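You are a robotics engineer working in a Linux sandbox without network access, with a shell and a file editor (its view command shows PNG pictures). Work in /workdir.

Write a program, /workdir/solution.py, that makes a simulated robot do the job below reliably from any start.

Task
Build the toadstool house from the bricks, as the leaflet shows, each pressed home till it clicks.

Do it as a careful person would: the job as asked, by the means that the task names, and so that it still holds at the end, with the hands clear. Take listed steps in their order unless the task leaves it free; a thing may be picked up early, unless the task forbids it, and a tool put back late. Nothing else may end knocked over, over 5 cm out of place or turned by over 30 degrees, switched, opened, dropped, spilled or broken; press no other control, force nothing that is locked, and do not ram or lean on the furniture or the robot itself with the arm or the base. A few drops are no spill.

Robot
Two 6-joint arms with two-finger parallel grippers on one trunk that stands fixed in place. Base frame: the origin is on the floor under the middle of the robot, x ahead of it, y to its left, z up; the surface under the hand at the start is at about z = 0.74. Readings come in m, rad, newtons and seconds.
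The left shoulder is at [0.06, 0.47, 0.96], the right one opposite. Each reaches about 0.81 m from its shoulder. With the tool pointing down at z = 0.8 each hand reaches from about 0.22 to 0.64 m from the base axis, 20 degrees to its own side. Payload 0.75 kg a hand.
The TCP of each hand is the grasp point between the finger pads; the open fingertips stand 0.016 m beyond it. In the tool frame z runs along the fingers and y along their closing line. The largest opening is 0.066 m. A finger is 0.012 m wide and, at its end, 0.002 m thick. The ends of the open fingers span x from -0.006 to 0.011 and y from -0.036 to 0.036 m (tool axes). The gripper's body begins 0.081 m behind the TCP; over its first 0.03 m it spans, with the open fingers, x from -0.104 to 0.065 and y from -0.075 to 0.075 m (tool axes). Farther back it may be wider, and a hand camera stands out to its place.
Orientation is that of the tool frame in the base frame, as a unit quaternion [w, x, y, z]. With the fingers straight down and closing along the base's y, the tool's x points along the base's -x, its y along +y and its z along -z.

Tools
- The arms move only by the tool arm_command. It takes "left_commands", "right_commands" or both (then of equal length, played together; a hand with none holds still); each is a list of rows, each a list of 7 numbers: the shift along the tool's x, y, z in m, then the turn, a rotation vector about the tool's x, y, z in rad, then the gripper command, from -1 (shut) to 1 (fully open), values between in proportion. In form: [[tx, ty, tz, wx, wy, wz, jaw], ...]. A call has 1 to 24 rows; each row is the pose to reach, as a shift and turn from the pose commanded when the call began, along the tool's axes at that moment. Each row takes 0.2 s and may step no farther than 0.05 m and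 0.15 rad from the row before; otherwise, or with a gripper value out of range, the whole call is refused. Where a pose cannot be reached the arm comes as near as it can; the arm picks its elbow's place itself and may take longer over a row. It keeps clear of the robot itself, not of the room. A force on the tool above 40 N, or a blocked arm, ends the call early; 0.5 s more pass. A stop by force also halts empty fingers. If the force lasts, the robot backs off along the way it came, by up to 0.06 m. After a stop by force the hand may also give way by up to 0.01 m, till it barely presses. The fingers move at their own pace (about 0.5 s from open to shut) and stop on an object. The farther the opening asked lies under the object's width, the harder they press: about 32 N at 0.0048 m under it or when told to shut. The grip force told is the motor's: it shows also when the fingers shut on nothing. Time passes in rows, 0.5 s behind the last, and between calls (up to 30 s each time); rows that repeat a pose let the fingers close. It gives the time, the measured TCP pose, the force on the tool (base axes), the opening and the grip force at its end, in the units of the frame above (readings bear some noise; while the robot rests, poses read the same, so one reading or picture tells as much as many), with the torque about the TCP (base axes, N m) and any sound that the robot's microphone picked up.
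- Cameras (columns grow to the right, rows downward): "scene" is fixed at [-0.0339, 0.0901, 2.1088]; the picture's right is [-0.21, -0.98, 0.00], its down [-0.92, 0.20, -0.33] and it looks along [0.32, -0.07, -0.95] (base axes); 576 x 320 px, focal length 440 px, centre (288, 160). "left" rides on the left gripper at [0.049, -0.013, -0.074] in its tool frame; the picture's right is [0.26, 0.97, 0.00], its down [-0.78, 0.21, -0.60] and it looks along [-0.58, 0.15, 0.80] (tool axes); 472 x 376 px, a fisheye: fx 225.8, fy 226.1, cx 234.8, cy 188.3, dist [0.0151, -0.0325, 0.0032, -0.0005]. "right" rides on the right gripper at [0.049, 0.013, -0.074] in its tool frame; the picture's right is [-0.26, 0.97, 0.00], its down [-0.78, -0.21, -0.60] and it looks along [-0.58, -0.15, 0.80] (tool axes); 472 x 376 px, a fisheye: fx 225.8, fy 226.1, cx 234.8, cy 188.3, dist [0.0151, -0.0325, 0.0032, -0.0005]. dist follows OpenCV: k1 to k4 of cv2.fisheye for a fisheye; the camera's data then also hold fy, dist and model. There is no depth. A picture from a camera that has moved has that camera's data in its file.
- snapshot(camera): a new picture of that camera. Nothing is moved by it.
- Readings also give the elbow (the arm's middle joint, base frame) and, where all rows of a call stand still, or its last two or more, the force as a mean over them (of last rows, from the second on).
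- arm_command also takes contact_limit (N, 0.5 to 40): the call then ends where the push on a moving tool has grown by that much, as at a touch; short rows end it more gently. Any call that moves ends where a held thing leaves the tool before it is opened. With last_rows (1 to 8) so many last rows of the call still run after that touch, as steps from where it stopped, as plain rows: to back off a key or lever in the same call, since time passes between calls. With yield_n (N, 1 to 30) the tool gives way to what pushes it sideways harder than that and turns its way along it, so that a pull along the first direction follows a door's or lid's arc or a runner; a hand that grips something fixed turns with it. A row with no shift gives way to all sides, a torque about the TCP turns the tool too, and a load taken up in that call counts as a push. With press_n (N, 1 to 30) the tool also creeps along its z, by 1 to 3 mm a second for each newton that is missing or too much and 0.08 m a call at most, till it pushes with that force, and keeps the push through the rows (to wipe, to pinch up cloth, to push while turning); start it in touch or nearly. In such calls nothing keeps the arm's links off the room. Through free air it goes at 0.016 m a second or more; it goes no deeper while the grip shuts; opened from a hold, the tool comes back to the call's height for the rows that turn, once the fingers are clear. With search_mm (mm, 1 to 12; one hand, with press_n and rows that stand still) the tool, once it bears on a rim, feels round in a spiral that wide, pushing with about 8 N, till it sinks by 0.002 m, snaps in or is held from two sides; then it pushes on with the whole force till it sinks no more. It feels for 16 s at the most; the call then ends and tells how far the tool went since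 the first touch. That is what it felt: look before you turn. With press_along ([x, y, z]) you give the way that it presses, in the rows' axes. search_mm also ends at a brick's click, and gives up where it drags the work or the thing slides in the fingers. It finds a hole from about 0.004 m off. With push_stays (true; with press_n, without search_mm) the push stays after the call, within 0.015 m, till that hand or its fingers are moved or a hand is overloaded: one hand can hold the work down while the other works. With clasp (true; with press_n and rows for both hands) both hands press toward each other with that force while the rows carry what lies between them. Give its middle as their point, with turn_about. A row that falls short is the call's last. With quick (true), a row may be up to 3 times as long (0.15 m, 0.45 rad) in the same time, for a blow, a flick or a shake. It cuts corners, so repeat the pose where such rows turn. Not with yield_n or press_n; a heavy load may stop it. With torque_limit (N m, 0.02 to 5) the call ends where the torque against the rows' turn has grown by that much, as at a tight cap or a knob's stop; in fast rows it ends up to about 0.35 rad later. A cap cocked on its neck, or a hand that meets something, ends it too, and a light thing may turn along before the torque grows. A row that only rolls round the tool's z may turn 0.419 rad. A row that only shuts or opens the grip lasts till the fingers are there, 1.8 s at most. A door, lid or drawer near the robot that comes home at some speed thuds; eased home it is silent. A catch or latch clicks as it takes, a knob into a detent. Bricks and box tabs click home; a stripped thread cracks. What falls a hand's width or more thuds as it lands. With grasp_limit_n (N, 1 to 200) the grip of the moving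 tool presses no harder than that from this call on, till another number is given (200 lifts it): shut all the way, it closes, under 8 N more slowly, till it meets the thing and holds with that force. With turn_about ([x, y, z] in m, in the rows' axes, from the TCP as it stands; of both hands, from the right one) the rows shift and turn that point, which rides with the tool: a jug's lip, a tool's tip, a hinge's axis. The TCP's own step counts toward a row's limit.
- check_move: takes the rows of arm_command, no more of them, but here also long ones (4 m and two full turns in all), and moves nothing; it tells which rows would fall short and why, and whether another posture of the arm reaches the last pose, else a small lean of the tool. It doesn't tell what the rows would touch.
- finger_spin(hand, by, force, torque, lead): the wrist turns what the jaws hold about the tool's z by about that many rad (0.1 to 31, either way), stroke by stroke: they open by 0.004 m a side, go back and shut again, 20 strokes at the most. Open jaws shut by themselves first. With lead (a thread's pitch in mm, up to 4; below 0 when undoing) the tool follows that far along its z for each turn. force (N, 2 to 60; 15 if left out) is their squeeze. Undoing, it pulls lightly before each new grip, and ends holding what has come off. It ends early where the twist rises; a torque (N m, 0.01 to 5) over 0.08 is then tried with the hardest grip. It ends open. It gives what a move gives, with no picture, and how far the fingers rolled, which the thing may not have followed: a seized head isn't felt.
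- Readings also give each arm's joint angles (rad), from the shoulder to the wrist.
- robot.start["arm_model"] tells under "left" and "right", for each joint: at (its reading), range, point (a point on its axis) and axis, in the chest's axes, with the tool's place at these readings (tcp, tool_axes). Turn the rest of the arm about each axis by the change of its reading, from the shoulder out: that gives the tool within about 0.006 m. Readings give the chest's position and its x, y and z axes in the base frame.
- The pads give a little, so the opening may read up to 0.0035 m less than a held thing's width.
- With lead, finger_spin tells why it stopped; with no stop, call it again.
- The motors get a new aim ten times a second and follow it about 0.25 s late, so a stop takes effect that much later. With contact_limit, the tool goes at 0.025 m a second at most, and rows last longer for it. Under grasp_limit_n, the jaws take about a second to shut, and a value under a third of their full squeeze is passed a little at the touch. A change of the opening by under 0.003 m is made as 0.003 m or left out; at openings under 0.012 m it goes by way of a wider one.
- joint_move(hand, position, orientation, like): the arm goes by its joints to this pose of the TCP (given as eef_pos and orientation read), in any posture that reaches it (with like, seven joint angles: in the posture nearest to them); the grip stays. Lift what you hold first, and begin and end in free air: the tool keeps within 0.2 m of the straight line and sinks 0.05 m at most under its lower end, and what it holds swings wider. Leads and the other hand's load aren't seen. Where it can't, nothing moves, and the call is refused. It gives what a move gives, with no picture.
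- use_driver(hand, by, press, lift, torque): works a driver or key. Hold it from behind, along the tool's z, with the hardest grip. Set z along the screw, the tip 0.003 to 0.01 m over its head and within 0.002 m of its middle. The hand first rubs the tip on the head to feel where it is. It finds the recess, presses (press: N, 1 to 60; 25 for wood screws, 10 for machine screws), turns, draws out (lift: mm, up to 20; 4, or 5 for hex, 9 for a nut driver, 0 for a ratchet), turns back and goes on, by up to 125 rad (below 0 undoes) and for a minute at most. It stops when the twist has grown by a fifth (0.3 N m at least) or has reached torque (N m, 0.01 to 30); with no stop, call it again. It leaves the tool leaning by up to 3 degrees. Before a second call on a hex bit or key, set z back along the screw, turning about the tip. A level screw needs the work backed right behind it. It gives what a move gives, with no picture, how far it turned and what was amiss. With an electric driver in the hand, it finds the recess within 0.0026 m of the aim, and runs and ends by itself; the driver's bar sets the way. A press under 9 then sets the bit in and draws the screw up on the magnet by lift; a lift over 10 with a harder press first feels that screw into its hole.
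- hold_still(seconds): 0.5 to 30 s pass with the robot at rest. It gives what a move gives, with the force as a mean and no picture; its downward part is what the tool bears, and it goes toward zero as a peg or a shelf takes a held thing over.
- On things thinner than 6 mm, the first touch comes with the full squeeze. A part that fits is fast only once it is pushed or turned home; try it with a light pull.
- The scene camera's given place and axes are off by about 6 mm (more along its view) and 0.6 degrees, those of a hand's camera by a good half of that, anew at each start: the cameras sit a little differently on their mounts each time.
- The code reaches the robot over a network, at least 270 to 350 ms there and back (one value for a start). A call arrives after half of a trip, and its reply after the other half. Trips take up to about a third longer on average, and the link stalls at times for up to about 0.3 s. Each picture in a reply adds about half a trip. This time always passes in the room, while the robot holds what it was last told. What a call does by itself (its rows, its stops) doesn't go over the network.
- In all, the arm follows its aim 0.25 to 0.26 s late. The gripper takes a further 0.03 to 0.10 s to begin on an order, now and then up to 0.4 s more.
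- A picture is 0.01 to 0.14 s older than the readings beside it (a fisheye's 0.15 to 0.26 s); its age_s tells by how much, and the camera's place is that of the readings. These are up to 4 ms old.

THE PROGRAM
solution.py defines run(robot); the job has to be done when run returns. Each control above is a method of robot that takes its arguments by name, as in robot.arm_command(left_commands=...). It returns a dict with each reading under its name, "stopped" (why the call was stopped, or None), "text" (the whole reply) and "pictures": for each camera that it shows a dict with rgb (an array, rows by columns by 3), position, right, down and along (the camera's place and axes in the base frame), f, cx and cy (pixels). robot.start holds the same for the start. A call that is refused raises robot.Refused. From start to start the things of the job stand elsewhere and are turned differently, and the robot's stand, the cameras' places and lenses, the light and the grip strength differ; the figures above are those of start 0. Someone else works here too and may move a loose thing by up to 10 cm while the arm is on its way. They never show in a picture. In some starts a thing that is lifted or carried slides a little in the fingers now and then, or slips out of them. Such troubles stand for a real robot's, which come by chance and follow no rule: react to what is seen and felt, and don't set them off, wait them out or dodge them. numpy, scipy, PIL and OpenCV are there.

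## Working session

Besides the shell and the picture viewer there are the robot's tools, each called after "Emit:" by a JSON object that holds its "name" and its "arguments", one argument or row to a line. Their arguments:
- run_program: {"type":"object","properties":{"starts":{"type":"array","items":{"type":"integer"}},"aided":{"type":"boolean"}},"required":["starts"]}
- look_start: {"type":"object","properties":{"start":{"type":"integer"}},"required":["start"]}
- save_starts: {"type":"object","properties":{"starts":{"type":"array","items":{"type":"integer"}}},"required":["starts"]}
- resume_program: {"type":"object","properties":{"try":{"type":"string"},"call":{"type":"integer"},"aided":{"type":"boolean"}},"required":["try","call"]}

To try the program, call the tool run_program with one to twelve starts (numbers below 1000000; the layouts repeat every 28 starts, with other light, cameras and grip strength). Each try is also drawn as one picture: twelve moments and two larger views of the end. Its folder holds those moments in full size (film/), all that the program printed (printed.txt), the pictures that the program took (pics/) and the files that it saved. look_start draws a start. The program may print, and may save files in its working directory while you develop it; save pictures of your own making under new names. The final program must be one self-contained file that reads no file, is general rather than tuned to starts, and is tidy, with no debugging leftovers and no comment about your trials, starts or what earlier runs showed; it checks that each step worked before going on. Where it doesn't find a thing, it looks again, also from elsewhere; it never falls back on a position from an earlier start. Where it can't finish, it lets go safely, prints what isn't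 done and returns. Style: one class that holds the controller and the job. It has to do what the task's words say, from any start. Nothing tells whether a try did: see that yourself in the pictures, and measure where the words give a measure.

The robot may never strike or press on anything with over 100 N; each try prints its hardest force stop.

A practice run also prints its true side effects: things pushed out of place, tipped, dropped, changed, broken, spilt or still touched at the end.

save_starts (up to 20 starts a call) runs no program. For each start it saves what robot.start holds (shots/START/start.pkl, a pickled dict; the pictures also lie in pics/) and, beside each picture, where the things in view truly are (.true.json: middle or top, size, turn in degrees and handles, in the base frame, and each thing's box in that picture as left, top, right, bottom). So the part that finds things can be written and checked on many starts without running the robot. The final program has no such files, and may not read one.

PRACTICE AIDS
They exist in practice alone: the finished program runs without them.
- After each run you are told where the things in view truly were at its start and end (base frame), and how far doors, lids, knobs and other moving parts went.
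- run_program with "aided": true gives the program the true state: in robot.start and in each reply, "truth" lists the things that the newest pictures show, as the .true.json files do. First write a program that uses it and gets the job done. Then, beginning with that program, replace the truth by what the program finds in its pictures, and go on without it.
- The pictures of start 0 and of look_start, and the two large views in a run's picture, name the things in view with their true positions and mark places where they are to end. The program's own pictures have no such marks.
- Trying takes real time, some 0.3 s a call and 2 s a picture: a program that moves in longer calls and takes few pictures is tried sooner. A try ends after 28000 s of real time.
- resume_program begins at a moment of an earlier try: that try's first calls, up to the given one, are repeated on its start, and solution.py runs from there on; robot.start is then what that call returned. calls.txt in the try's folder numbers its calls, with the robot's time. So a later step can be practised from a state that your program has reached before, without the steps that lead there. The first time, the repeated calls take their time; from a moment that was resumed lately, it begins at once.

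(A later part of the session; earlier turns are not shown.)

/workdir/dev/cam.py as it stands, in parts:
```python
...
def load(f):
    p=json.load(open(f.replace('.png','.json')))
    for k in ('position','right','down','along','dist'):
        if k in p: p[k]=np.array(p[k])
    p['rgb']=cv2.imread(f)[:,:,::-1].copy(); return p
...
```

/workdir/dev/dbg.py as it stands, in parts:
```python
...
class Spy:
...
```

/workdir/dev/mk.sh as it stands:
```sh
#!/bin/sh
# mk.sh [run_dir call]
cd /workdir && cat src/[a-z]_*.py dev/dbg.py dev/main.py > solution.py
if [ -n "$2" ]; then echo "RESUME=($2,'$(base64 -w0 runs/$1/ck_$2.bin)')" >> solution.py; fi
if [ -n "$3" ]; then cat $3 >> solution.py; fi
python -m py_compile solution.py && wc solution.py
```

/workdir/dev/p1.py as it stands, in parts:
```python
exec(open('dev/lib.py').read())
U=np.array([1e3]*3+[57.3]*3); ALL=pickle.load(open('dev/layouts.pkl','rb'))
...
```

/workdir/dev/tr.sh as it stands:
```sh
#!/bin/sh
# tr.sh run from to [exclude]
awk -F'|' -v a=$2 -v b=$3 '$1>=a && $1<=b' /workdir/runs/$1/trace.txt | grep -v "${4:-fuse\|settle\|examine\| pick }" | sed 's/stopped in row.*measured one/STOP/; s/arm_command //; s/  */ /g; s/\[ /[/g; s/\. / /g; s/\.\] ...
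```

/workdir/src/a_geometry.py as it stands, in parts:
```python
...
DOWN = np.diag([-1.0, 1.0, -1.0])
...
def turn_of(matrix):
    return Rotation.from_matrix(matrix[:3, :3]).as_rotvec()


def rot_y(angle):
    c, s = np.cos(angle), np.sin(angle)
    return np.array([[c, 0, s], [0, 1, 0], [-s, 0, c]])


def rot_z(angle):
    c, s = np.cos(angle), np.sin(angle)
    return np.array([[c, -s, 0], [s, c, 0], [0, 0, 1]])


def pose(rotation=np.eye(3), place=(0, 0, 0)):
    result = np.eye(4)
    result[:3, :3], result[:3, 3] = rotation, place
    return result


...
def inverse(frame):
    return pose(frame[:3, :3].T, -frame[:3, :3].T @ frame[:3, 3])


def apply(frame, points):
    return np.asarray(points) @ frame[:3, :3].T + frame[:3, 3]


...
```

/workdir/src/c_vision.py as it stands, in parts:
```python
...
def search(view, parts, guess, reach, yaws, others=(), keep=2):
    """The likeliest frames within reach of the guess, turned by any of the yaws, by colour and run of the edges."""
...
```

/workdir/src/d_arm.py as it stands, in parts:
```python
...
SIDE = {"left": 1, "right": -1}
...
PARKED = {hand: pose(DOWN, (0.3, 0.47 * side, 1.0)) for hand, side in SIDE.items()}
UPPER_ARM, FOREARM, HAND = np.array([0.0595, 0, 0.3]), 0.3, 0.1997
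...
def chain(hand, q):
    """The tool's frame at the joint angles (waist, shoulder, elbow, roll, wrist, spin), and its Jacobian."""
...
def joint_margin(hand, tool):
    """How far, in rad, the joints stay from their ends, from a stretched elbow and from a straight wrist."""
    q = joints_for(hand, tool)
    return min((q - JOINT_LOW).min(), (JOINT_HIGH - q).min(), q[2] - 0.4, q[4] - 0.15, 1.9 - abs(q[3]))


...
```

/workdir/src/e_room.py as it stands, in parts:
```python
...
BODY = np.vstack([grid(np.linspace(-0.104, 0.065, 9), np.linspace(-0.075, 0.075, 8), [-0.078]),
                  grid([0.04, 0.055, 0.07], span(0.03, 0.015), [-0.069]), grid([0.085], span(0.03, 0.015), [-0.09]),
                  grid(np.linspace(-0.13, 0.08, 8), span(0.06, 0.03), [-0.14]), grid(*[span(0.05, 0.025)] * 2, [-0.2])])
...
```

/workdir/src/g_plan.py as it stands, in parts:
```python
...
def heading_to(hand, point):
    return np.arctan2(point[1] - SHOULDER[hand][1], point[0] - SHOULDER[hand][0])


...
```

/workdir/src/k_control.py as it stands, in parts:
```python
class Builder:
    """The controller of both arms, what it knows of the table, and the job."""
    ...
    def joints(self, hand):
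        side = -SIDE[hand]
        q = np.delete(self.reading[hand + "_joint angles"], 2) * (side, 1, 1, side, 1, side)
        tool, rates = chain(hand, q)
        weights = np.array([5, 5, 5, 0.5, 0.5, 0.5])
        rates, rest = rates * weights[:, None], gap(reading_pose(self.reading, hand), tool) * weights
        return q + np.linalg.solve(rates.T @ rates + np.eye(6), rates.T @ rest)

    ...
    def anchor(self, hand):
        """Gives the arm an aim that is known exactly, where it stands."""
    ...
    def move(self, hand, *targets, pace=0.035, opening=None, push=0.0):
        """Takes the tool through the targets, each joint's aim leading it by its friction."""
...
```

```bash
cd /workdir; cat src/e_room.py src/f_find.py src/g_plan.py dev/dbg.py dev/main.py; cat /tmp/x.py
```

```text
# ---------------------------------------------------------------- the room

CELL = 0.002
CELLS = grid(np.arange(-0.8, 0.8, CELL), np.arange(0, 1.1, CELL))[:, ::-1].reshape(800, 550, 2)
SHEET, SHEET_LEAN = np.array([0.425, 0.30]), np.radians(30)

# The gripper's body, its camera and what lies behind them, as points in the tool's frame.
BODY = np.vstack([grid(np.linspace(-0.104, 0.065, 9), np.linspace(-0.075, 0.075, 8), [-0.078]),
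                  grid([0.04, 0.055, 0.07], span(0.03, 0.015), [-0.069]), grid([0.085], span(0.03, 0.015), [-0.09]),
                  grid(np.linspace(-0.13, 0.08, 8), span(0.06, 0.03), [-0.14]), grid(*[span(0.05, 0.025)] * 2, [-0.2])])


def cell_of(points):
    return (points[..., :2] - CELLS[0, 0]) / CELL


def hand_points(opening):
    across_, out, side, back = grid(np.linspace(0, 1, 4), [0, 0.5, 1], [-1, 1], np.linspace(0, 0.31, 10) ** 2).T
    x = (1 - across_) * (-0.002 - 0.36 * back) + across_ * (0.009 + 0.13 * back)
    y = side * (opening / 2 + out * np.minimum(0.003 + 0.6 * back, 0.042))
    return np.vstack([np.c_[x, y, 0.016 - back], BODY])


def clearance(heights, hand, tool, points):
    """How high the points that ride with the tool, and the forearm, stay above the map of heights."""
    wrist = tool[:3, 3] - HAND * tool[:3, 2]
    forearm = wrist + np.outer(np.linspace(0, 0.4, 10), (SHOULDER[hand] - wrist) * (1, 1, 0)) - 0.05 * UP
    points = np.vstack([apply(tool, points), forearm])
    return (points[:, 2] - lookup(heights, cell_of(points))).min()


def height_map(ground, solids, margin):
    """The heights of the ground and the solids on it, each grown sideways by the margin."""
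    heights = ground.copy()
    for kind, frame in sorted(solids, key=lambda solid: apply(solid[1], SHAPES[solid[0]].corners)[:, 2].max()):
        corners = apply(frame, SHAPES[kind].corners)
        cv2.fillConvexPoly(heights, cv2.convexHull(cell_of(corners).round().astype(np.int32)), corners[:, 2].max())
    size = 2 * round(margin / CELL) + 1
    return cv2.dilate(np.maximum(heights, ground), cv2.getStructuringElement(cv2.MORPH_ELLIPSE, (size, size)))


def on_sheet(flat):
    """Points of the leaflet, given from its middle, in the frame of its lower edge."""
    up = flat[:, 1] + SHEET[1] / 2
    return np.c_[up * np.sin(SHEET_LEAN), flat[:, 0], up * np.cos(SHEET_LEAN)]


def ground_with(leaflet):
    behind, aside = np.moveaxis((CELLS - leaflet[:2, 3]) @ leaflet[:2, :2], 2, 0) + [[[0.008]], [[0]]]
    under = (behind > 0) & (behind < 0.35) & (np.abs(aside) < SHEET[0] / 2 + 0.012)
    return (TABLE + under * np.minimum(0.01 + behind / np.tan(SHEET_LEAN), 0.275)).astype(np.float32)


def find_leaflet(view):
    """The frame of the leaflet's lower edge: a sheet full of print, lighter than what lies round it."""
    grey = view.image.min(2)
    paper = cv2.morphologyEx(grey, cv2.MORPH_CLOSE, np.ones((27, 27), np.uint8))
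    ink = cv2.GaussianBlur(((grey < 0.65 * paper) & view.clear).astype(np.float32), (0, 0), 4).clip(0, 0.2) - 0.06
    light = cv2.GaussianBlur(np.log(view.image[..., 2] + 20), (0, 0), 1)
    flat = grid(span(0.25, 0.025), span(0.175, 0.025))
    beyond = (np.abs(flat) - SHEET / 2).max(1)
    points, signs = on_sheet(flat), 1.0 * (beyond < -0.014) - (beyond > 0.004)
    border = grid(np.linspace(-1, 1, 20), [-1, 1])
    rims = [on_sheet(np.vstack([border, border[:, ::-1]]) * (SHEET / 2 + out)) for out in (-0.006, 0.006)]
    best = on_table((0.7, 0.05), 0)
    for reach, step, swing, weight in ((0.36, 0.02, 0.8, 0), (0.05, 0.005, 0.24, 1.5), (0.008, 0.002, 0.03, 1.5)):
        moves, found = grid(span(reach, step), span(reach, step), [0]), []
        for frame in (best @ pose(rot_z(yaw)) for yaw in span(swing, swing / 8)):
            face, inner, outer = (project(view, apply(frame, p) + moves[:, None]) for p in (points, *rims))
            edge = (lookup(light, inner) - lookup(light, outer)).clip(-0.15, 0.15)
            score = lookup(ink * view.clear, face) @ signs
            score += weight * (edge * lookup(view.clear, inner) * lookup(view.clear, outer)).sum(1)
            found.append((score.max(), shift(*moves[score.argmax()]) @ frame))
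        score, best = max(found, key=lambda entry: entry[0])
    return best if score > 15 else None


# ---------------------------------------------------------------- finding bricks

NEAR = 0.30


def outline(view, points, grow=0):
    """The part of the picture that a convex body with these corners covers."""
    a, b = np.triu_indices(len(points), 1)
    points = np.vstack([points[a] + t * (points[b] - points[a]) for t in np.linspace(0, 1, 5)])
    mask = np.zeros(view.clear.shape, np.uint8)
    points = points[apply(inverse(view.pose), points)[:, 2] > 0.01]
    if len(points):
        hull = cv2.convexHull(project(view, points).round().astype(np.int32))
        cv2.fillConvexPoly(mask, hull, 1)
        cv2.polylines(mask, [hull], True, 1, 2 * grow + 1)
    return mask > 0


def patches(view, covered, reach):
    """Colour, place and area of each brick-sized patch within reach of the camera."""
    floor = np.dstack([CELLS[::2, ::2], np.full(CELLS[::2, ::2].shape[:2], TABLE + 0.012)])
    pixels = project(view, floor)
    ahead = apply(inverse(view.pose), floor)
    free = lookup(view.clear & ~covered, pixels) & (ahead[..., 2] > 0.3 * norm(ahead, axis=2))
    free &= (norm(ahead, axis=2) < reach + 0.06) & (np.abs(floor[..., :2] - (0.5, 0)) < (0.33, 0.68)).all(2)
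    coloured = cv2.dilate(view.colours[..., :-1].max(2), np.ones((5, 5))) > 0.3
    usual = cv2.medianBlur((128 + 300 * view.pale).clip(0, 255).astype(np.uint8), 91) / 300 - 128 / 300
    white = (cv2.GaussianBlur(view.pale, (0, 0), 1) > usual.clip(-0.08, 0.04) + 0.06) & ~coloured
    found = []
    for index, colour in enumerate(COLOURS):
        mask = (lookup(white if colour == "white" else view.colours[..., index] > 0.5, pixels) & free).astype(np.uint8)
        for operation in (cv2.MORPH_CLOSE, cv2.MORPH_OPEN):
            mask = cv2.morphologyEx(mask, operation, np.ones((3, 3), np.uint8))
        _, _, stats, middles = cv2.connectedComponentsWithStats(mask)
        for cells, middle in zip(stats[1:, 4], middles[1:]):
            place, area = np.r_[CELLS[0, 0] + 2 * CELL * middle, TABLE], cells * (2 * CELL) ** 2
            if 0.0005 < area < (0.02 if colour == "green" else 0.009) and norm(place - view.pose[:3, 3]) < reach:
                found.append(Record(colour=colour, place=place, area=area))
    return found


def share_shown(view, parts, frame):
    """How much of the parts' outline lies in the clear part of the picture."""
    return lookup(view.clear, project(view, apply(frame, SHAPES[parts[0].kind].ring))).mean()


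def dark_holes(view, shape, frame):
    """The count of the studs whose holes show dark, less that of the studs that show none."""
    angles = np.arange(8) * np.pi / 4
    tops, rim = shape.studs + STUD_H * UP, 0.0043 * np.c_[np.cos(angles), np.sin(angles), 0 * angles]
    holes, rims, grey = project(view, apply(frame, tops)), project(view, apply(frame, tops[:, None] + rim)), view.image.sum(2)
    contrast = 1 - lookup(grey, holes) / (np.median(lookup(grey, rims), 1) + 1)
    return (np.clip(contrast / 0.06, 0, 2) - 1) @ lookup(view.clear, holes)


def identify(view, parts, place, others):
    """The best fit of the parts, turned any way, near this place, with the evidence that it is they."""
    shape = SHAPES[parts[0].kind]
    yaws = np.arange(0, (shape.period if len(parts) == 1 else 2 * np.pi) - 0.01, np.pi / (12 if shape.half[0] < 0.04 else 20))
    guesses = search(view, parts, on_table(place, 0), 0.007 + 0.35 * shape.half[0], yaws, others)
    fit = locate(view, parts, guesses, [0.01, 0.01, 0.003, 0.03, 0.03, 0.2], others)
    fit.parts = parts
    fit.evidence = fit.count * (fit.match - 0.4) + 100 * fit.colour + 10 * dark_holes(view, shape, fit.pose)
    return fit


def convincing(parts, fit):
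    needed = 0.2 if any(p.colour == "white" for p in parts) else max(1.15 - fit.match, 0.45)
    return fit.count > 40 and fit.match > 0.38 and fit.colour > needed


# ---------------------------------------------------------------- the leaflet's steps

# The round bricks go in beside the finished house: the hand leans away from it, turned and tilted by so much.
ROUND_WAYS = [(0.7, 0.47), (0.35, 0.47), (0.0, 0.5), (-0.25, 0.61)]


def make_step(colour, kind, column, level, row=3.5):
    """A brick with its middle at this column and row of the base plate; slopes fall away from the house's middle."""
    place = ((column - 3.5) * PITCH, (row - 2.5) * PITCH, PLATE_H + level * BRICK_H)
    step = part(kind, colour, pose(rot_z(np.pi * (column < 3.5)), place))
    step.ways = [(0, 0), (np.pi, 0)]
    if kind == "round":
        step.ways = [(np.sign(place[0]) * (np.pi / 2 + inward), lean) for inward, lean in ROUND_WAYS]
    step.grasps = [grasp_frame(0, 0, finger_height(kind), heading, lean) for heading, lean in step.ways]
    return step


def finger_height(kind):
    return 0.001 if kind == "flat" else 0.0075


STEPS = [make_step(*entry) for entry in (
    ("white", "2x2", 1.5, 0), ("white", "2x2", 5.5, 0), ("yellow", "2x2", 1.5, 1), ("yellow", "2x2", 5.5, 1),
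    ("white", "arch", 3.5, 2), ("red", "2x4", 1.5, 3), ("red", "2x4", 5.5, 3),
    ("white", "2x2", 2.5, 4), ("red", "2x2", 4.5, 4), ("red", "slope", 0.5, 4), ("red", "slope", 6.5, 4),
    ("red", "2x2", 3.5, 5), ("red", "slope", 1.5, 5), ("white", "slope", 5.5, 5), ("red", "flat", 3.5, 6),
    ("orange", "round", 0.5, 0, 0.5), ("blue", "round", 6.5, 0, 0.5))]
BASE = part("base", "green")


def alike(a, b):
    return (a.kind, a.colour) == (b.kind, b.colour)


def heading_to(hand, point):
    return np.arctan2(point[1] - SHOULDER[hand][1], point[0] - SHOULDER[hand][0])


def reach_to(hand, points):
    return norm(np.asarray(points)[..., :2] - SHOULDER[hand][:2], axis=-1)


def twins(kind, frame):
    """All frames in which the brick looks the same."""
    return [frame @ pose(rot_z(yaw)) for yaw in np.arange(0, 6.2, SHAPES[kind].period)]


def between(a, b, count):
    return [nudged(a, t * gap(b, a)) for t in np.linspace(0, 1, count)]


def opening_for(hand, tool, heights, askew=False):
    """The widest opening at which the hand can come to this pose round a brick, or 0."""
    if joint_margin(hand, tool) > 0:
        for opening in (0.056,) if askew else (0.048, 0.042, 0.038):
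            points = hand_points(opening)
            if min(clearance(heights, hand, tool @ shift(z=-back), points) for back in (0, 0.02)) > 0:
                return opening
    return 0


def ways_to_take(hand, kind, frame, heights):
    """The grasps by which the hand can take a brick: the tool in its frame, before and after the fingers turn it."""
    shape, far = SHAPES[kind], reach_to(hand, frame[:3, 3])
    square = shape.half[0] < PITCH
    for skew, lean in grid([0, 0.15, -0.15, 0.3, -0.3, 0.5, -0.5][:7 if square else 5], [0, 0.2, 0.38, 0.54, 0.68, 0.85]):
        for x in {0, (PITCH - shape.half[0]).round(3) * (lean > 0.5), (0.009 - shape.half[0]).round(3) * (lean > 0.8)}:
            for quarter in range(0, 4, 1 if square else 2) if far + x < 0.61 + 0.2 * lean else ():
                tips = finger_height("flat" if kind == "slope" and quarter % 2 else kind)
                before, after = (pose(rot_z(quarter * np.pi / 2)) @ grasp_frame(x, 0, tips, heading, lean)
                                 for heading in (skew, skew * (kind == "round")))
                if opening_for(hand, frame @ before, heights, not np.allclose(before, after)):
                    risk = 3 * abs(skew) + (tips < finger_height(kind)) + 0.5 * (shape.half[0] + x < 0.012)
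                    yield Record(lean=lean, before=before, after=after, risk=risk)


def stud_pairs(kind, heading, point, weight=120):
    """The pairs of studs that the fingertips can rest on, those nearest to this heading and point first."""
    studs, pairs = SHAPES[kind].studs + STUD_H * UP, []
    for a, b in zip(*np.triu_indices(len(studs), 1)):
        apart, middle = studs[b] - studs[a], (studs[a] + studs[b]) / 2
        swing = (np.arctan2(apart[1], apart[0]) - heading) % np.pi - np.pi / 2
        if norm(apart) < 0.059:
            pairs.append(Record(place=middle + 0.003 * rot_z(heading + swing)[:, 0], heading=heading + swing,
                                opening=norm(apart) - 0.0025,
                                cost=2 * abs(swing) + weight * norm(middle[:2] - point) - 20 * norm(apart)))
    return sorted(pairs, key=lambda pair: pair.cost)


def touch_on(hand, frame, pair, leans, heights):
    """The tool, in the thing's frame, with its fingertips on the studs at the first lean that will do, or None."""
    points = hand_points(pair.opening)
    for lean in leans:
        touch = grasp_frame(*pair.place, pair.heading, lean)
        if joint_margin(hand, frame @ touch) > 0.05 and clearance(heights, hand, frame @ touch, points) > 0.001:
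            return touch
    return None


def house_solids(site, steps):
    return [(step.kind, site @ step.pose) for step in steps]


def building_grasp(hand, site, step):
    """The step's grasp that leaves the joints room and leans least across the arm, and that room."""
    def room(grasp):
        tool = site @ step.pose @ grasp
        margin = min(joint_margin(hand, tool), joint_margin(hand, shift(z=0.03) @ tool), 0.2)
        return margin, -round(abs(rot_z(heading_to(hand, tool[:3, 3]))[:, 1] @ tool[:3, 2]), 3)

    grasp = max(step.grasps, key=room)
    return grasp, room(grasp)[0]


def can_build(hand, site, steps, ground, margin):
    """Whether the hand reaches the steps on a base plate at this site, with the leaflet out of the way."""
    return all(room > margin and clearance(ground, hand, site @ step.pose @ grasp, hand_points(0.048)) > 0.01
               for step in steps for grasp, room in [building_grasp(hand, site, step)])


import pickle,time,base64,zlib,traceback
np.set_printoptions(precision=1,suppress=True,linewidth=220)
U=np.array([1e3]*3+[57.3]*3); LOG=[]; TXT=open('trace.txt','w'); NCALL=[0]; RESUME=None
def dbg(*a): print('%d|'%NCALL[0],*a,file=TXT,flush=True)
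def show(M): return str(M[:3,3]*1e3)+' '+str(np.degrees(turn_of(M)))
def ckpt(b):
    open('ck_%d.bin'%NCALL[0],'wb').write(zlib.compress(pickle.dumps({k:v for k,v in vars(b).items() if k not in('robot','reading')}))); return ''
class Spy:
    def __init__(s,r): s.r=r; s.b=None; s.start=r.start; s.Refused=r.Refused; s.truth=r.start.get('truth')
    def __getattr__(s,name):
        def f(**k):
            r=getattr(s.r,name)(**k); NCALL[0]+=1
            if name!='snapshot' and s.b: LOG.append((NCALL[0],{h:(r[h+'_joint angles'],r[h+'_eef_pos'],r[h+'_orientation'],r[h+'_wrist_force'],r[h+'_gripper_width'],None if s.b.arms[h].aim is None else list(s.b.arms[h].aim)) for h in SIDE}))
            if r.get('truth'): s.truth=r['truth']
            if r['stopped'] or r.get('heard'): dbg('**',name,r['stopped'],r.get('heard'))
            return r
        return f


def run(robot):
    b=Builder(Spy(robot)); b.robot.b=b
    try:
        if RESUME:
            NCALL[0]=RESUME[0]; vars(b).update(pickle.loads(zlib.decompress(base64.b64decode(RESUME[1]))))
        else:
            b.prepare()
        b.build()
    finally:
        pickle.dump(LOG,open('log.pkl','wb'))
_raw=Builder.command
def _command(b,control,**k):
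    _raw(b,control,**k)
    if 45<=NCALL[0]<=48: print(NCALL[0],[k for k in b.reading if 'left' not in k and 'right' not in k],b.reading['text'][:700].split('left_eef')[0],b.joints('left')*1e3)
    if NCALL[0]>48: raise SystemExit
Builder.command=_command
_run=run
def run(robot):
    try: _run(robot)
    except SystemExit: pass
```

```bash
cd /workdir; cat runs/019_start5/printed.txt | head -30; ls runs/017_start5/ | head -30; W=220 dev/tr.sh 017_start5 20 60 | head -60; sed -n 40,52p runs/017_start5/calls.txt | cut -c1-300
```

```text
45 ['stopped', 'text', 'time_s', 'chest position', 'chest axes', 'pictures'] time_s: 84.8
 [ -830.8  1166.2   699.6   490.    985.4 -1185.3]
46 ['stopped', 'text', 'time_s', 'chest position', 'chest axes', 'pictures'] time_s: 86.5
 [ -828.8  1176.7   677.4   481.8   998.1 -1173.4]
47 ['stopped', 'text', 'time_s', 'chest position', 'chest axes', 'pictures'] time_s: 88.1
 [ -828.   1125.    692.1   468.2  1039.7 -1148.1]
48 ['stopped', 'text', 'time_s', 'chest position', 'chest axes', 'pictures'] time_s: 91.2
 [-1167.1   339.8  2296.6  1326.2   333.3 -2003.9]
calls.txt
ck_10.bin
ck_109.bin
film
film.png
log.pkl
pics
printed.txt
solution.py
trace.txt
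37| MAP [('rslope', [376, -364]), ('w2x2', [452, -330]), ('rslope', [451, -267]), ('warch', [447, -187]), ('w2x2', [332, -267]), ('y2x2', [328, -109]), ('r2x2', [286, 243]), ('rslope', [327, 400]), ('r2x2', [349, 222]), 
39| SITE left [416.2 55.5 740 ] [0 0 41.2] [416.2 55.5 740 ] [-0 -0 -138.8] 9.8 True
39| BRING red 2x4 [581.3 47.1] left 0.54 0.0 [288 136] 0.53
44| gripped 30.8
50| ** None thud
52| BRING white slope [557.1 128.2] left 0.2 0.0 [516 184] 0.2
59| MISHAP the fingers shut on nothing 
40 77.7 s arm_command
41 78.0 s snapshot
42 80.4 s arm_command
43 82.2 s arm_command
44 83.9 s arm_command
45 85.5 s arm_command
46 88.6 s arm_command
47 90.0 s arm_command
48 91.2 s arm_command
49 92.4 s arm_command
50 93.9 s arm_command
51 95.5 s arm_command
52 97.1 s arm_command
```

```bash
cd /workdir; cat > /tmp/x.py <<'E'
_raw=Builder.command
def _command(b,control,**k):
    if NCALL[0]==47 and 'left_commands' in k:
        print('ROWS',np.round(np.array(k['left_commands'])*1e3).tolist())
        r=b.robot.r.check_move(**k); print({a:v for a,v in r.items() if a!='pictures'})
    _raw(b,control,**k)
    if 47<=NCALL[0]<=49: print(NCALL[0],b.reading['text'],b.joints('left')*1e3, b.arms['left'].aim*1e3)
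    if NCALL[0]>49: raise SystemExit
Builder.command=_command
_run=run
def run(robot):
    try: _run(robot)
    except SystemExit: pass
E
dev/mk.sh 017_start5 10 /tmp/x.py
```

```text
  1767  11313 100473 solution.py
```

Emit:
{"name": "resume_program", "arguments": {
  "try": "017_start5",
  "call": 10
}}

```text
start 5: the program ran to its end; ended at 99 s after 41 calls; force stops 0; side effects: toadstool is still touched; picture: runs/020_start5/film.png
truly, at the start (base frame, m): green base plate middle [0.414, 0.056, 0.745], turned 41.0 degrees; white two-by-two brick middle [0.582, -0.02, 0.752], turned -149.0 degrees; white two-by-two brick middle [0.335, -0.27, 0.752], turned -53.0 degrees; yellow two-by-two brick middle [0.332, -0.113, 0.752], turned -6.0 degrees; yellow two-by-two brick middle [0.557, 0.415, 0.752], turned -90.0 degrees; white two-by-six arch brick middle [0.45, -0.19, 0.752], turned -141.0 degrees; red two-by-four brick middle [0.53, 0.303, 0.752], turned -36.0 degrees; red two-by-four brick middle [0.578, 0.047, 0.752], turned 5.0 degrees; white two-by-two brick middle [0.452, -0.334, 0.752], turned -38.0 degrees; red two-by-two brick middle [0.286, 0.243, 0.752], turned -166.0 degrees; red two-by-two sloped brick middle [0.327, 0.398, 0.752], turned -125.0 degrees; red two-by-two sloped brick middle [0.377, -0.367, 0.752], turned 114.0 degrees; red two-by-two brick middle [0.348, 0.222, 0.752], turned -78.0 degrees; red two-by-two sloped brick middle [0.453, -0.27, 0.752], turned -72.0 degrees; white two-by-two sloped brick middle [0.555, 0.127, 0.752], turned 140.0 degrees; red two-by-four building plate middle [0.432, 0.184, 0.745], turned 69.0 degrees
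truly, at the end (base frame, m): green base plate middle [0.414, 0.056, 0.745], turned 41.0 degrees; white two-by-two brick middle [0.582, -0.02, 0.752], turned -149.0 degrees; white two-by-two brick middle [0.335, -0.27, 0.752], turned -53.0 degrees; yellow two-by-two brick middle [0.332, -0.113, 0.752], turned -6.0 degrees; yellow two-by-two brick middle [0.557, 0.415, 0.752], turned -90.0 degrees; white two-by-six arch brick middle [0.45, -0.19, 0.752], turned -141.0 degrees; red two-by-four brick middle [0.53, 0.303, 0.752], turned -36.0 degrees; red two-by-four brick middle [0.286, 0.146, 0.814], turned -25.0 degrees; white two-by-two brick middle [0.452, -0.334, 0.752], turned -38.0 degrees; red two-by-two brick middle [0.286, 0.243, 0.752], turned -166.0 degrees; red two-by-two sloped brick middle [0.327, 0.398, 0.752], turned -125.0 degrees; red two-by-two sloped brick middle [0.377, -0.367, 0.752], turned 114.0 degrees; red two-by-two brick middle [0.348, 0.222, 0.752], turned -78.0 degrees; red two-by-two sloped brick middle [0.453, -0.27, 0.752], turned -72.0 degrees; white two-by-two sloped brick middle [0.555, 0.127, 0.752], turned 140.0 degrees; red two-by-four building plate middle [0.432, 0.184, 0.745], turned 69.0 degrees
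y 0.004 m and 0.017 rad; no clear posture reaches the last pose from here; it does with the tool turned by [-0.209, 0.087, -0.14] rad about the base axes)", 'left hand would fall short': "row 10, 11, 12 (row 10: the arm would meet the robot's body; short by 0.004 m and 0.017 rad; no clear posture reaches the last pose from here; it does with the tool turned by [-0.209, 0.087, -0.14] rad about the base axes)"}
48 time_s: 95.9
left_eef_pos: [0.2675, 0.1455, 0.787]
left_orientation: [0.247, 0.192, 0.947, -0.07]
left_wrist_force: [2.2, -5.5, -5.1]
left_moment: [0.09, -0.12, 0.06]
left_gripper_width: 0.0308
left_finger_force: 20.8
left_joint angles: [1.166, 0.344, 0.0, 2.288, -1.29, 0.335, 1.974]
left_elbow: [0.1221, 0.3249, 1.222]
left hand out of reach, approached as far as the arm can: row 11 (row 11: the arm would meet the robot's body; short by 0.024 m and 0.035 rad)
right_eef_pos: [0.2986, -0.468, 0.9987]
right_orientation: [0.011, -0.029, 1.0, 0.005]
right_wrist_force: [2.7, -0.1, -1.5]
right_moment: [0.0, -0.07, -0.02]
right_gripper_width: 0.0661
right_finger_force: 0.0
right_joint angles: [0.0, -0.391, 0.0, 2.168, 0.01, 1.342, -0.061]
right_elbow: [0.0008, -0.4698, 1.26]
left joints allow a turn about the tool's z of: [0.524, -1.047]
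chest position: [0.0, -0.0, 0.96]
chest axes: [[1.0, 0.0, 0.0], [0.0, 1.0, 0.0], [0.0, 0.0, 1.0]] [-1166.3   344.1  2287.5  1290.3   334.8 -1973.8] [-1170.5   386.   2282.4  1452.4   319.7 -2139.7]
49 time_s: 97.3
left_eef_pos: [0.2643, 0.1501, 0.7919]
left_orientation: [0.244, 0.191, 0.948, -0.069]
left_wrist_force: [1.2, -3.0, -2.9]
left_moment: [0.01, -0.01, -0.03]
left_gripper_width: 0.0308
left_finger_force: 21.3
left_joint angles: [1.168, 0.318, 0.0, 2.304, -1.244, 0.337, 1.929]
left_elbow: [0.1192, 0.3319, 1.2261]
left hand out of reach, approached as far as the arm can: row 3 (row 3: the arm would meet the robot's body; short by 0.008 m and 0.0 rad)
right_eef_pos: [0.2986, -0.468, 0.9987]
right_orientation: [0.011, -0.029, 1.0, 0.005]
right_wrist_force: [1.1, 0.0, -0.4]
right_moment: [-0.02, -0.09, 0.02]
right_gripper_width: 0.0661
right_finger_force: 0.1
right_joint angles: [0.0, -0.391, 0.0, 2.168, 0.01, 1.342, -0.061]
right_elbow: [0.0008, -0.4698, 1.26]
left joints allow a turn about the tool's z of: [0.524, -1.047]
chest position: [0.0, -0.0, 0.96]
chest axes: [[1.0, 0.0, 0.0], [0.0, 1.0, 0.0], [0.0, 0.0, 1.0]] [-1167.9   317.8  2304.1  1243.9   337.1 -1929.2] [-1170.5   429.2  2296.4  1559.1   315.7 -2256.2]
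```

```bash
cd /workdir; cat > /tmp/x.py <<'E'
def run(robot):
    import re
    b=Builder(Spy(robot)); b.robot.b=b
    rng=np.random.default_rng(0); out=[]
    for hand in SIDE:
        b.anchor(hand); b.move(hand,PARKED[hand]); b.anchor(hand)
    for n in range(700):
        hand='left' if n%4 else 'right'; s=SIDE[hand]
        while True:
            y=s*rng.uniform(-0.12,0.5); z=rng.choice([0.755,0.755,0.8,rng.uniform(0.76,1.05)]); lean=rng.choice([0,0,rng.uniform(0,0.7)]); spin=rng.uniform(-2.8,2.8)
            R=rot_z(heading_to(hand,(0.3,y))+rng.uniform(-0.6,0.6))@rot_y(-lean)@rot_z(spin*(1 if lean==0 else 0.3))@DOWN
            T=[pose(R,(x,y,z)) for x in np.linspace(0.38,0.15,24)]
            if joint_margin(hand,T[0])>0.05 and joint_margin(hand,T[8])>0.05: break
        A=inverse(chain(hand,b.arms[hand].aim)[0])
        rows=[[*(A@t)[:3,3].tolist(),*turn_of(A@t).tolist(),1] for t in T]
        try: txt=robot.check_move(**{hand+'_commands':rows})['text']
        except robot.Refused as e: txt='REF '+str(e)
        out.append((hand,T,txt))
        if n<6: print(hand,y,z,lean,spin,txt)
    pickle.dump(out,open('probe.pkl','wb'))
E
dev/mk.sh "" "" /tmp/x.py
```

```text
 1773 11341 96759 solution.py
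```

Emit:
{"name": "run_program", "arguments": {
  "starts": [0]
}}

```text
start 0: the program ran to its end; ended at 236 s after 706 calls; force stops 0; side effects: none; picture: runs/021_start0/film.png
truly, at the start (base frame, m): green base plate middle [0.45, 0.014, 0.745], turned -88.0 degrees; white two-by-two brick middle [0.516, -0.12, 0.752], turned 61.0 degrees; white two-by-two brick middle [0.301, -0.157, 0.752], turned 113.0 degrees; yellow two-by-two brick middle [0.295, -0.282, 0.752], turned 61.0 degrees; yellow two-by-two brick middle [0.587, 0.064, 0.752], turned -63.0 degrees; white two-by-six arch brick middle [0.407, -0.416, 0.752], turned -120.0 degrees; red two-by-four brick middle [0.335, 0.002, 0.752], turned 12.0 degrees; red two-by-four brick middle [0.52, -0.314, 0.752], turned 89.0 degrees; white two-by-two brick middle [0.532, 0.015, 0.752], turned -176.0 degrees; red two-by-two brick middle [0.475, 0.175, 0.752], turned 73.0 degrees; red two-by-two sloped brick middle [0.416, 0.422, 0.752], turned 8.0 degrees; red two-by-two sloped brick middle [0.379, -0.217, 0.752], turned 18.0 degrees; red two-by-two brick middle [0.343, 0.07, 0.752], turned -44.0 degrees; red two-by-two sloped brick middle [0.619, -0.247, 0.752], turned -17.0 degrees; white two-by-two sloped brick middle [0.579, 0.179, 0.752], turned -78.0 degrees; red two-by-four building plate middle [0.381, 0.168, 0.745], turned -147.0 degrees
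truly, at the end (base frame, m): green base plate middle [0.45, 0.014, 0.745], turned -88.0 degrees; white two-by-two brick middle [0.516, -0.12, 0.752], turned 61.0 degrees; white two-by-two brick middle [0.301, -0.157, 0.752], turned 113.0 degrees; yellow two-by-two brick middle [0.295, -0.282, 0.752], turned 61.0 degrees; yellow two-by-two brick middle [0.587, 0.064, 0.752], turned -63.0 degrees; white two-by-six arch brick middle [0.407, -0.416, 0.752], turned -120.0 degrees; red two-by-four brick middle [0.335, 0.002, 0.752], turned 12.0 degrees; red two-by-four brick middle [0.52, -0.314, 0.752], turned 89.0 degrees; white two-by-two brick middle [0.532, 0.015, 0.752], turned -176.0 degrees; red two-by-two brick middle [0.475, 0.175, 0.752], turned 73.0 degrees; red two-by-two sloped brick middle [0.416, 0.422, 0.752], turned 8.0 degrees; red two-by-two sloped brick middle [0.379, -0.217, 0.752], turned 18.0 degrees; red two-by-two brick middle [0.343, 0.07, 0.752], turned -44.0 degrees; red two-by-two sloped brick middle [0.619, -0.247, 0.752], turned -17.0 degrees; white two-by-two sloped brick middle [0.579, 0.179, 0.752], turned -78.0 degrees; red two-by-four building plate middle [0.381, 0.168, 0.745], turned -147.0 degrees
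right -0.27491624613930166 0.755 0.0 1.7543133395215254 right hand would fall short: row 18, 19, 20, 21, 22, 23, 24 (row 18: the arm would meet the robot's body; short by 0.006 m and 0.0 rad; no clear posture reaches the last pose from here)
left 0.25611418097565153 0.8 0.0 1.7687799030805795 left hand would fall short: row 18, 19, 20, 21, 22, 23, 24 (row 18: the arm would meet the robot's body; short by 0.009 m and 0.0 rad; no clear posture reaches the last pose from here)
left 0.41159065148429297 0.7697398168385847 0.1229589344217913 2.0338019651593644 left hand would fall short: row 16, 17, 18, 19, 20, 21, 22, 23, 24 (row 16: the arm would meet the robot's body; short by 0.004 m and 0.0 rad; no clear posture reaches the last pose from here)
left 0.06582137213317857 0.755 0.0 0.9554967222843298 left hand would fall short: row 16, 17, 18, 19, 20, 21, 22, 23, 24 (row 16: the arm would meet the robot's body; short by 0.009 m and 0.0 rad; no clear posture reaches the last pose from here)
right -0.3068369729539829 0.8727872129539401 0.0 0.1419842058640648 every row is in reach
left 0.18121792247570923 0.755 0.2504566376963491 0.4005670520866613 left hand would fall short: row 14, 15, 16, 17, 18, 19, 20, 21, 22, 23, 24 (row 14: the arm would meet the robot's body; short by 0.007 m and 0.0 rad; no clear posture reaches the last pose from here)
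```

```bash
cd /workdir; cat dev/lib.py | head -20; cat > /tmp/pr.py <<'E'
exec(open('dev/lib.py').read())
import re,pickle
P=pickle.load(open('runs/021_start0/probe.pkl','rb'))
from collections import Counter
print(Counter(re.sub(r'[\d.,-]+','',t[2].split('(')[1].split(';')[0]) if '(' in t[2] else t[2][:40] for t in P))
D=[]
for hand,T,txt in P:
    m=re.search(r'\(row (\d+): ([^;]*); short by ([\d.]+) m',txt)
    if m and 'body' in m[2]:
        i=int(m[1])-1; t=T[i].copy(); t[0,3]+=float(m[3]); D.append((hand,t,i))
rows=[]
for hand,t,i in D:
    s=SIDE[hand]
    pts=apply(t,BODY); w=t[:3,3]-HAND*t[:3,2]
    rows.append([s*t[1,3]*1e3,t[2,3]*1e3,t[0,3]*1e3,np.degrees(np.arccos(-t[2,2])),np.degrees(np.arctan2(s*t[1,0],t[0,0])),w[0]*1e3,s*w[1]*1e3,w[2]*1e3,pts[:,0].min()*1e3,i,s])
rows=np.array(rows); np.set_printoptions(precision=0,suppress=True,linewidth=200,threshold=100000)
v=rows[(rows[:,3]<1)&(rows[:,1]<760)]
print(v[np.argsort(v[:,0])][::2])
pickle.dump(D,open('/tmp/D.pkl','wb'))
E
python /tmp/pr.py
```

```text
import os,glob,pickle,json,time,sys
open('/tmp/all_%d.py'%os.getpid(),'w').write(_s:=''.join(open(_f).read() for _f in sorted(glob.glob('/workdir/src/[a-z]_*.py')))); exec(compile(_s,'/tmp/all_%d.py'%os.getpid(),'exec'))
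np.set_printoptions(precision=1,suppress=True,linewidth=200)
def overlay(view,items,z=2,box=None,text=''):
    im=cv2.resize(view.lens['rgb'][:,:,::-1],None,fx=z,fy=z,interpolation=cv2.INTER_CUBIC).copy()
    for it in items:
        parts,frame=it[:2]; others=it[2] if len(it)>2 else (); masked=it[3] if len(it)>3 else True
        e=visible_edges(view,parts,frame,others,masked)
        if len(e)==0: continue
        P,uv,n=across(view,frame,e); off,tr=edge_offsets(view,uv,n,e[:,6],1.5)
        for q,o,t in zip(uv,off,tr):
            q=((q+0.5)*z-0.5).round().astype(int); cv2.circle(im,tuple(map(int,q)),1 if z>2 else 0,(255,255,0) if abs(o)<0.8 and t>0.3 else (255,0,255),-1)
    if box is not None: im=im[max(0,int(box[1]))*z:int(box[3])*z,max(0,int(box[0]))*z:int(box[2])*z].copy()
    if text: cv2.putText(im,text,(2,12),0,0.42,(0,0,0),3); cv2.putText(im,text,(2,12),0,0.42,(0,255,255),1)
    return im
def sheet(ims,f,cols=4):
    h=max(i.shape[0] for i in ims); w=max(i.shape[1] for i in ims); W=np.zeros((h*((len(ims)+cols-1)//cols),w*cols,3),np.uint8)
    for k,i in enumerate(ims): W[k//cols*h:k//cols*h+i.shape[0],k%cols*w:k%cols*w+i.shape[1]]=i
    cv2.imwrite(f,W)
def show(M): return str(M[:3,3]*1e3)+' '+str(np.degrees(turn_of(M)))
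Counter({"row : the arm would meet the robot's body": 565, 'every row is in reach': 102, 'row : joint  at its end ': 32, "row : the arm can't take that pose from this posture": 1})
[[ -27.  755.  240.    0.  164.  240.  -27.  955.  146.   15.    1.]
 [ -25.  755.  236.    0.  149.  236.  -25.  955.  136.   15.    1.]
 [ -23.  755.  234.    0.   34.  234.  -23.  955.   93.   15.    1.]
 [ -20.  755.  254.    0.  -94.  254.  -20.  955.  174.   13.    1.]
 [ -11.  755.  253.    0.   88.  253.  -11.  955.  175.   13.    1.]
 [  -8.  755.  236.    0.   36.  236.   -8.  955.   96.   15.    1.]
 [  -4.  755.  240.    0.  179.  240.   -4.  955.  155.   15.    1.]
 [  -2.  755.  235.    0. -144.  235.   -2.  955.  135.   15.    1.]
 [   4.  755.  237.    0. -172.  237.    4.  955.  149.   15.    1.]
 [  17.  755.  251.    0.   60.  251.   17.  955.  134.   14.    1.]
 [  18.  755.  245.    0.   47.  245.   18.  955.  112.   14.    1.]
 [  20.  755.  253.    0. -112.  253.   20.  955.  159.   13.    1.]
 [  28.  755.  211.    0.    5.  211.   28.  955.   76.   18.    1.]
 [  32.  755.  248.    0.   55.  248.   32.  955.  124.   14.    1.]
 [  50.  755.  247.    0.   53.  247.   50.  955.  121.   14.    1.]
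 [  53.  755.  253.    0.   90.  253.   53.  955.  178.   13.   -1.]
 [  53.  755.  252.    0.  114.  252.   53.  955.  157.   14.    1.]
 [  57.  755.  242.    0.  172.  242.   57.  955.  154.   15.   -1.]
 [  58.  755.  242.    0.   43.  242.   58.  955.  106.   15.   -1.]
 [  65.  755.  240.    0.  176.  240.   65.  955.  153.   15.    1.]
 [  68.  755.  243.    0. -134.  243.   68.  955.  144.   15.   -1.]
 [  70.  755.  239.    0. -139.  239.   70.  955.  139.   15.    1.]
 [  75.  755.  245.    0.   47.  245.   75.  955.  112.   14.    1.]
 [  76.  755.  241.    0.  138.  241.   76.  955.  141.   15.    1.]
 [  83.  755.  234.    0. -161.  234.   83.  955.  139.   15.    1.]
 [  88.  755.  242.    0.   44.  242.   88.  955.  106.   15.    1.]
 [  92.  755.  249.    0.  122.  249.   92.  955.  151.   14.    1.]
 [  93.  755.  215.    0.   12.  215.   93.  955.   76.   17.    1.]
 [ 105.  755.  251.    0.   59.  251.  105.  955.  133.   14.    1.]
 [ 109.  755.  247.    0.   51.  247.  109.  955.  119.   14.    1.]
 [ 113.  755.  236.    0.  147.  236.  113.  955.  136.   15.   -1.]
 [ 120.  755.  232.    0. -150.  232.  120.  955.  133.   16.    1.]
 [ 131.  755.  236.    0.  144.  236.  131.  955.  136.   15.    1.]
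 [ 134.  755.  236.    0. -167.  236.  134.  955.  144.   15.    1.]
 [ 147.  755.  236.    0.  146.  236.  147.  955.  136.   15.    1.]
 [ 148.  755.  236.    0.  147.  236.  148.  955.  136.   15.    1.]
 [ 150.  755.  226.    0.   24.  226.  150.  955.   83.   16.    1.]
 [ 151.  755.  240.    0.  167.  240.  151.  955.  149.   15.    1.]
 [ 154.  755.  255.    0.  -97.  255.  154.  955.  172.   13.    1.]
 [ 158.  755.  251.    0. -123.  251.  158.  955.  153.   14.    1.]
 [ 164.  755.  255.    0. -104.  255.  164.  955.  167.   13.    1.]
 [ 170.  755.  239.    0. -139.  239.  170.  955.  139.   15.    1.]
 [ 173.  755.  246.    0.  129.  246.  173.  955.  147.   14.   -1.]
 [ 178.  755.  238.    0.  150.  238.  178.  955.  139.   15.    1.]
 [ 187.  755.  237.    0.  144.  237.  187.  955.  137.   15.   -1.]
 [ 195.  755.  237.    0. -166.  237.  195.  955.  145.   15.    1.]
 [ 196.  755.  234.    0.   33.  234.  196.  955.   92.   15.    1.]
 [ 198.  755.  249.    0. -125.  249.  198.  955.  150.   14.   -1.]
 [ 199.  755.  235.    0. -164.  235.  199.  955.  142.   15.    1.]
 [ 211.  755.  222.    0.   19.  222.  211.  955.   80.   17.    1.]
 [ 214.  755.  237.    0. -143.  237.  214.  955.  137.   15.    1.]
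 [ 218.  755.  255.    0.  -98.  255.  218.  955.  171.   13.   -1.]
 [ 221.  755.  251.    0.  116.  251.  221.  955.  155.   14.    1.]
 [ 224.  755.  242.    0.  136.  242.  224.  955.  143.   15.   -1.]
 [ 226.  755.  254.    0.   70.  254.  226.  955.  148.   13.    1.]
 [ 230.  755.  234.    0. -147.  234.  230.  955.  134.   15.   -1.]
 [ 234.  755.  237.    0.  148.  237.  234.  955.  137.   15.   -1.]
 [ 237.  755.  236.    0.  145.  236.  237.  955.  136.   15.    1.]
 [ 248.  755.  253.    0.  -88.  253.  248.  955.  175.   13.    1.]
 [ 252.  755.  239.    0.  140.  239.  252.  955.  139.   15.    1.]
 [ 255.  755.  254.    0.   66.  254.  255.  955.  143.   13.    1.]
 [ 263.  755.  224.    0.   21.  224.  263.  955.   81.   16.    1.]
 [ 266.  755.  250.    0.   57.  250.  266.  955.  129.   14.    1.]
 [ 268.  755.  253.    0.  -87.  253.  268.  955.  173.   13.    1.]
 [ 270.  755.  230.    0.   28.  230.  270.  955.   87.   16.    1.]
 [ 278.  755.  239.    0. -174.  239.  278.  955.  151.   15.    1.]
 [ 282.  755.  254.    0.  106.  254.  282.  955.  164.   13.    1.]
 [ 286.  755.  251.    0.   59.  251.  286.  955.  132.   14.    1.]
 [ 289.  755.  224.    0.   21.  224.  289.  955.   81.   16.   -1.]
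 [ 291.  755.  247.    0.   52.  247.  291.  955.  119.   14.    1.]
 [ 295.  755.  239.    0.  139.  239.  295.  955.  139.   15.   -1.]
 [ 309.  755.  253.    0.   88.  253.  309.  955.  174.   13.    1.]
 [ 314.  755.  235.    0. -145.  235.  314.  955.  135.   15.    1.]
 [ 325.  755.  253.    0.  -94.  253.  325.  955.  174.   13.    1.]
 [ 332.  755.  252.    0.   62.  252.  332.  955.  137.   14.    1.]
 [ 342.  755.  254.    0.  -72.  254.  342.  955.  151.   13.    1.]
 [ 353.  755.  234.    0.   33.  234.  353.  955.   92.   15.    1.]
 [ 357.  755.  241.    0.  172.  241.  357.  955.  153.   15.    1.]
 [ 364.  755.  228.    0.   27.  228.  364.  955.   85.   16.    1.]
 [ 366.  755.  255.    0.  -83.  255.  366.  955.  168.   13.   -1.]
 [ 372.  755.  241.    0.  179.  241.  372.  955.  155.   15.    1.]
 [ 376.  755.  234.    0. -163.  234.  376.  955.  140.   15.   -1.]
 [ 382.  755.  249.    0.  124.  249.  382.  955.  151.   14.    1.]
 [ 387.  755.  231.    0. -158.  231.  387.  955.  134.   16.   -1.]
 [ 390.  755.  254.    0.   69.  254.  390.  955.  147.   13.    1.]
 [ 392.  755.  253.    0.  -50.  253.  392.  955.  123.   14.   -1.]
 [ 399.  755.  253.    0.  -91.  253.  399.  955.  177.   13.    1.]
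 [ 402.  755.  253.    0.  -94.  253.  402.  955.  174.   13.    1.]
 [ 403.  755.  232.    0. -148.  232.  403.  955.  132.   16.    1.]
 [ 411.  755.  255.    0. -101.  255.  411.  955.  169.   13.    1.]
 [ 414.  755.  232.    0. -150.  232.  414.  955.  133.   16.   -1.]
 [ 417.  755.  244.    0. -133.  244.  417.  955.  145.   14.    1.]
 [ 418.  755.  231.    0. -150.  231.  418.  955.  132.   16.    1.]
 [ 420.  755.  239.    0. -139.  239.  420.  955.  139.   15.    1.]
 [ 425.  755.  241.    0.  136.  241.  425.  955.  142.   15.    1.]
 [ 431.  755.  254.    0.  108.  254.  431.  955.  163.   13.   -1.]
 [ 432.  755.  254.    0.   95.  254.  432.  955.  174.   13.    1.]
 [ 436.  755.  235.    0. -144.  235.  436.  955.  135.   15.    1.]
 [ 442.  755.  274.    0.   22.  274.  442.  955.  131.   11.   -1.]
 [ 446.  755.  240.    0. -137.  240.  446.  955.  141.   15.    1.]
 [ 450.  755.  245.    0. -130.  245.  450.  955.  146.   14.    1.]
 [ 454.  755.  237.    0.  151.  237.  454.  955.  138.   15.    1.]
 [ 465.  755.  255.    0.   97.  255.  465.  955.  172.   13.    1.]
 [ 467.  755.  254.    0.   94.  254.  467.  955.  175.   13.    1.]
 [ 470.  755.  246.    0.  129.  246.  470.  955.  147.   14.    1.]
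 [ 470.  755.  241.    1.  138.  238.  471.  955.  139.   15.    1.]
 [ 471.  755.  241.    0. -136.  241.  471.  955.  142.   15.   -1.]
 [ 475.  755.  253.    0.  -92.  253.  475.  955.  176.   13.    1.]
 [ 480.  755.  240.    0.  158.  240.  480.  955.  143.   15.    1.]
 [ 481.  755.  253.    0.  -89.  253.  481.  955.  177.   13.   -1.]
 [ 489.  755.  241.    0.  135.  241.  489.  955.  142.   15.    1.]
 [ 495.  755.  255.    0.   83.  255.  495.  955.  167.   13.    1.]
 [ 496.  755.  253.    0.   94.  253.  496.  955.  174.   13.   -1.]
 [ 500.  755.  241.    0.  175.  241.  500.  955.  154.   15.    1.]]
```

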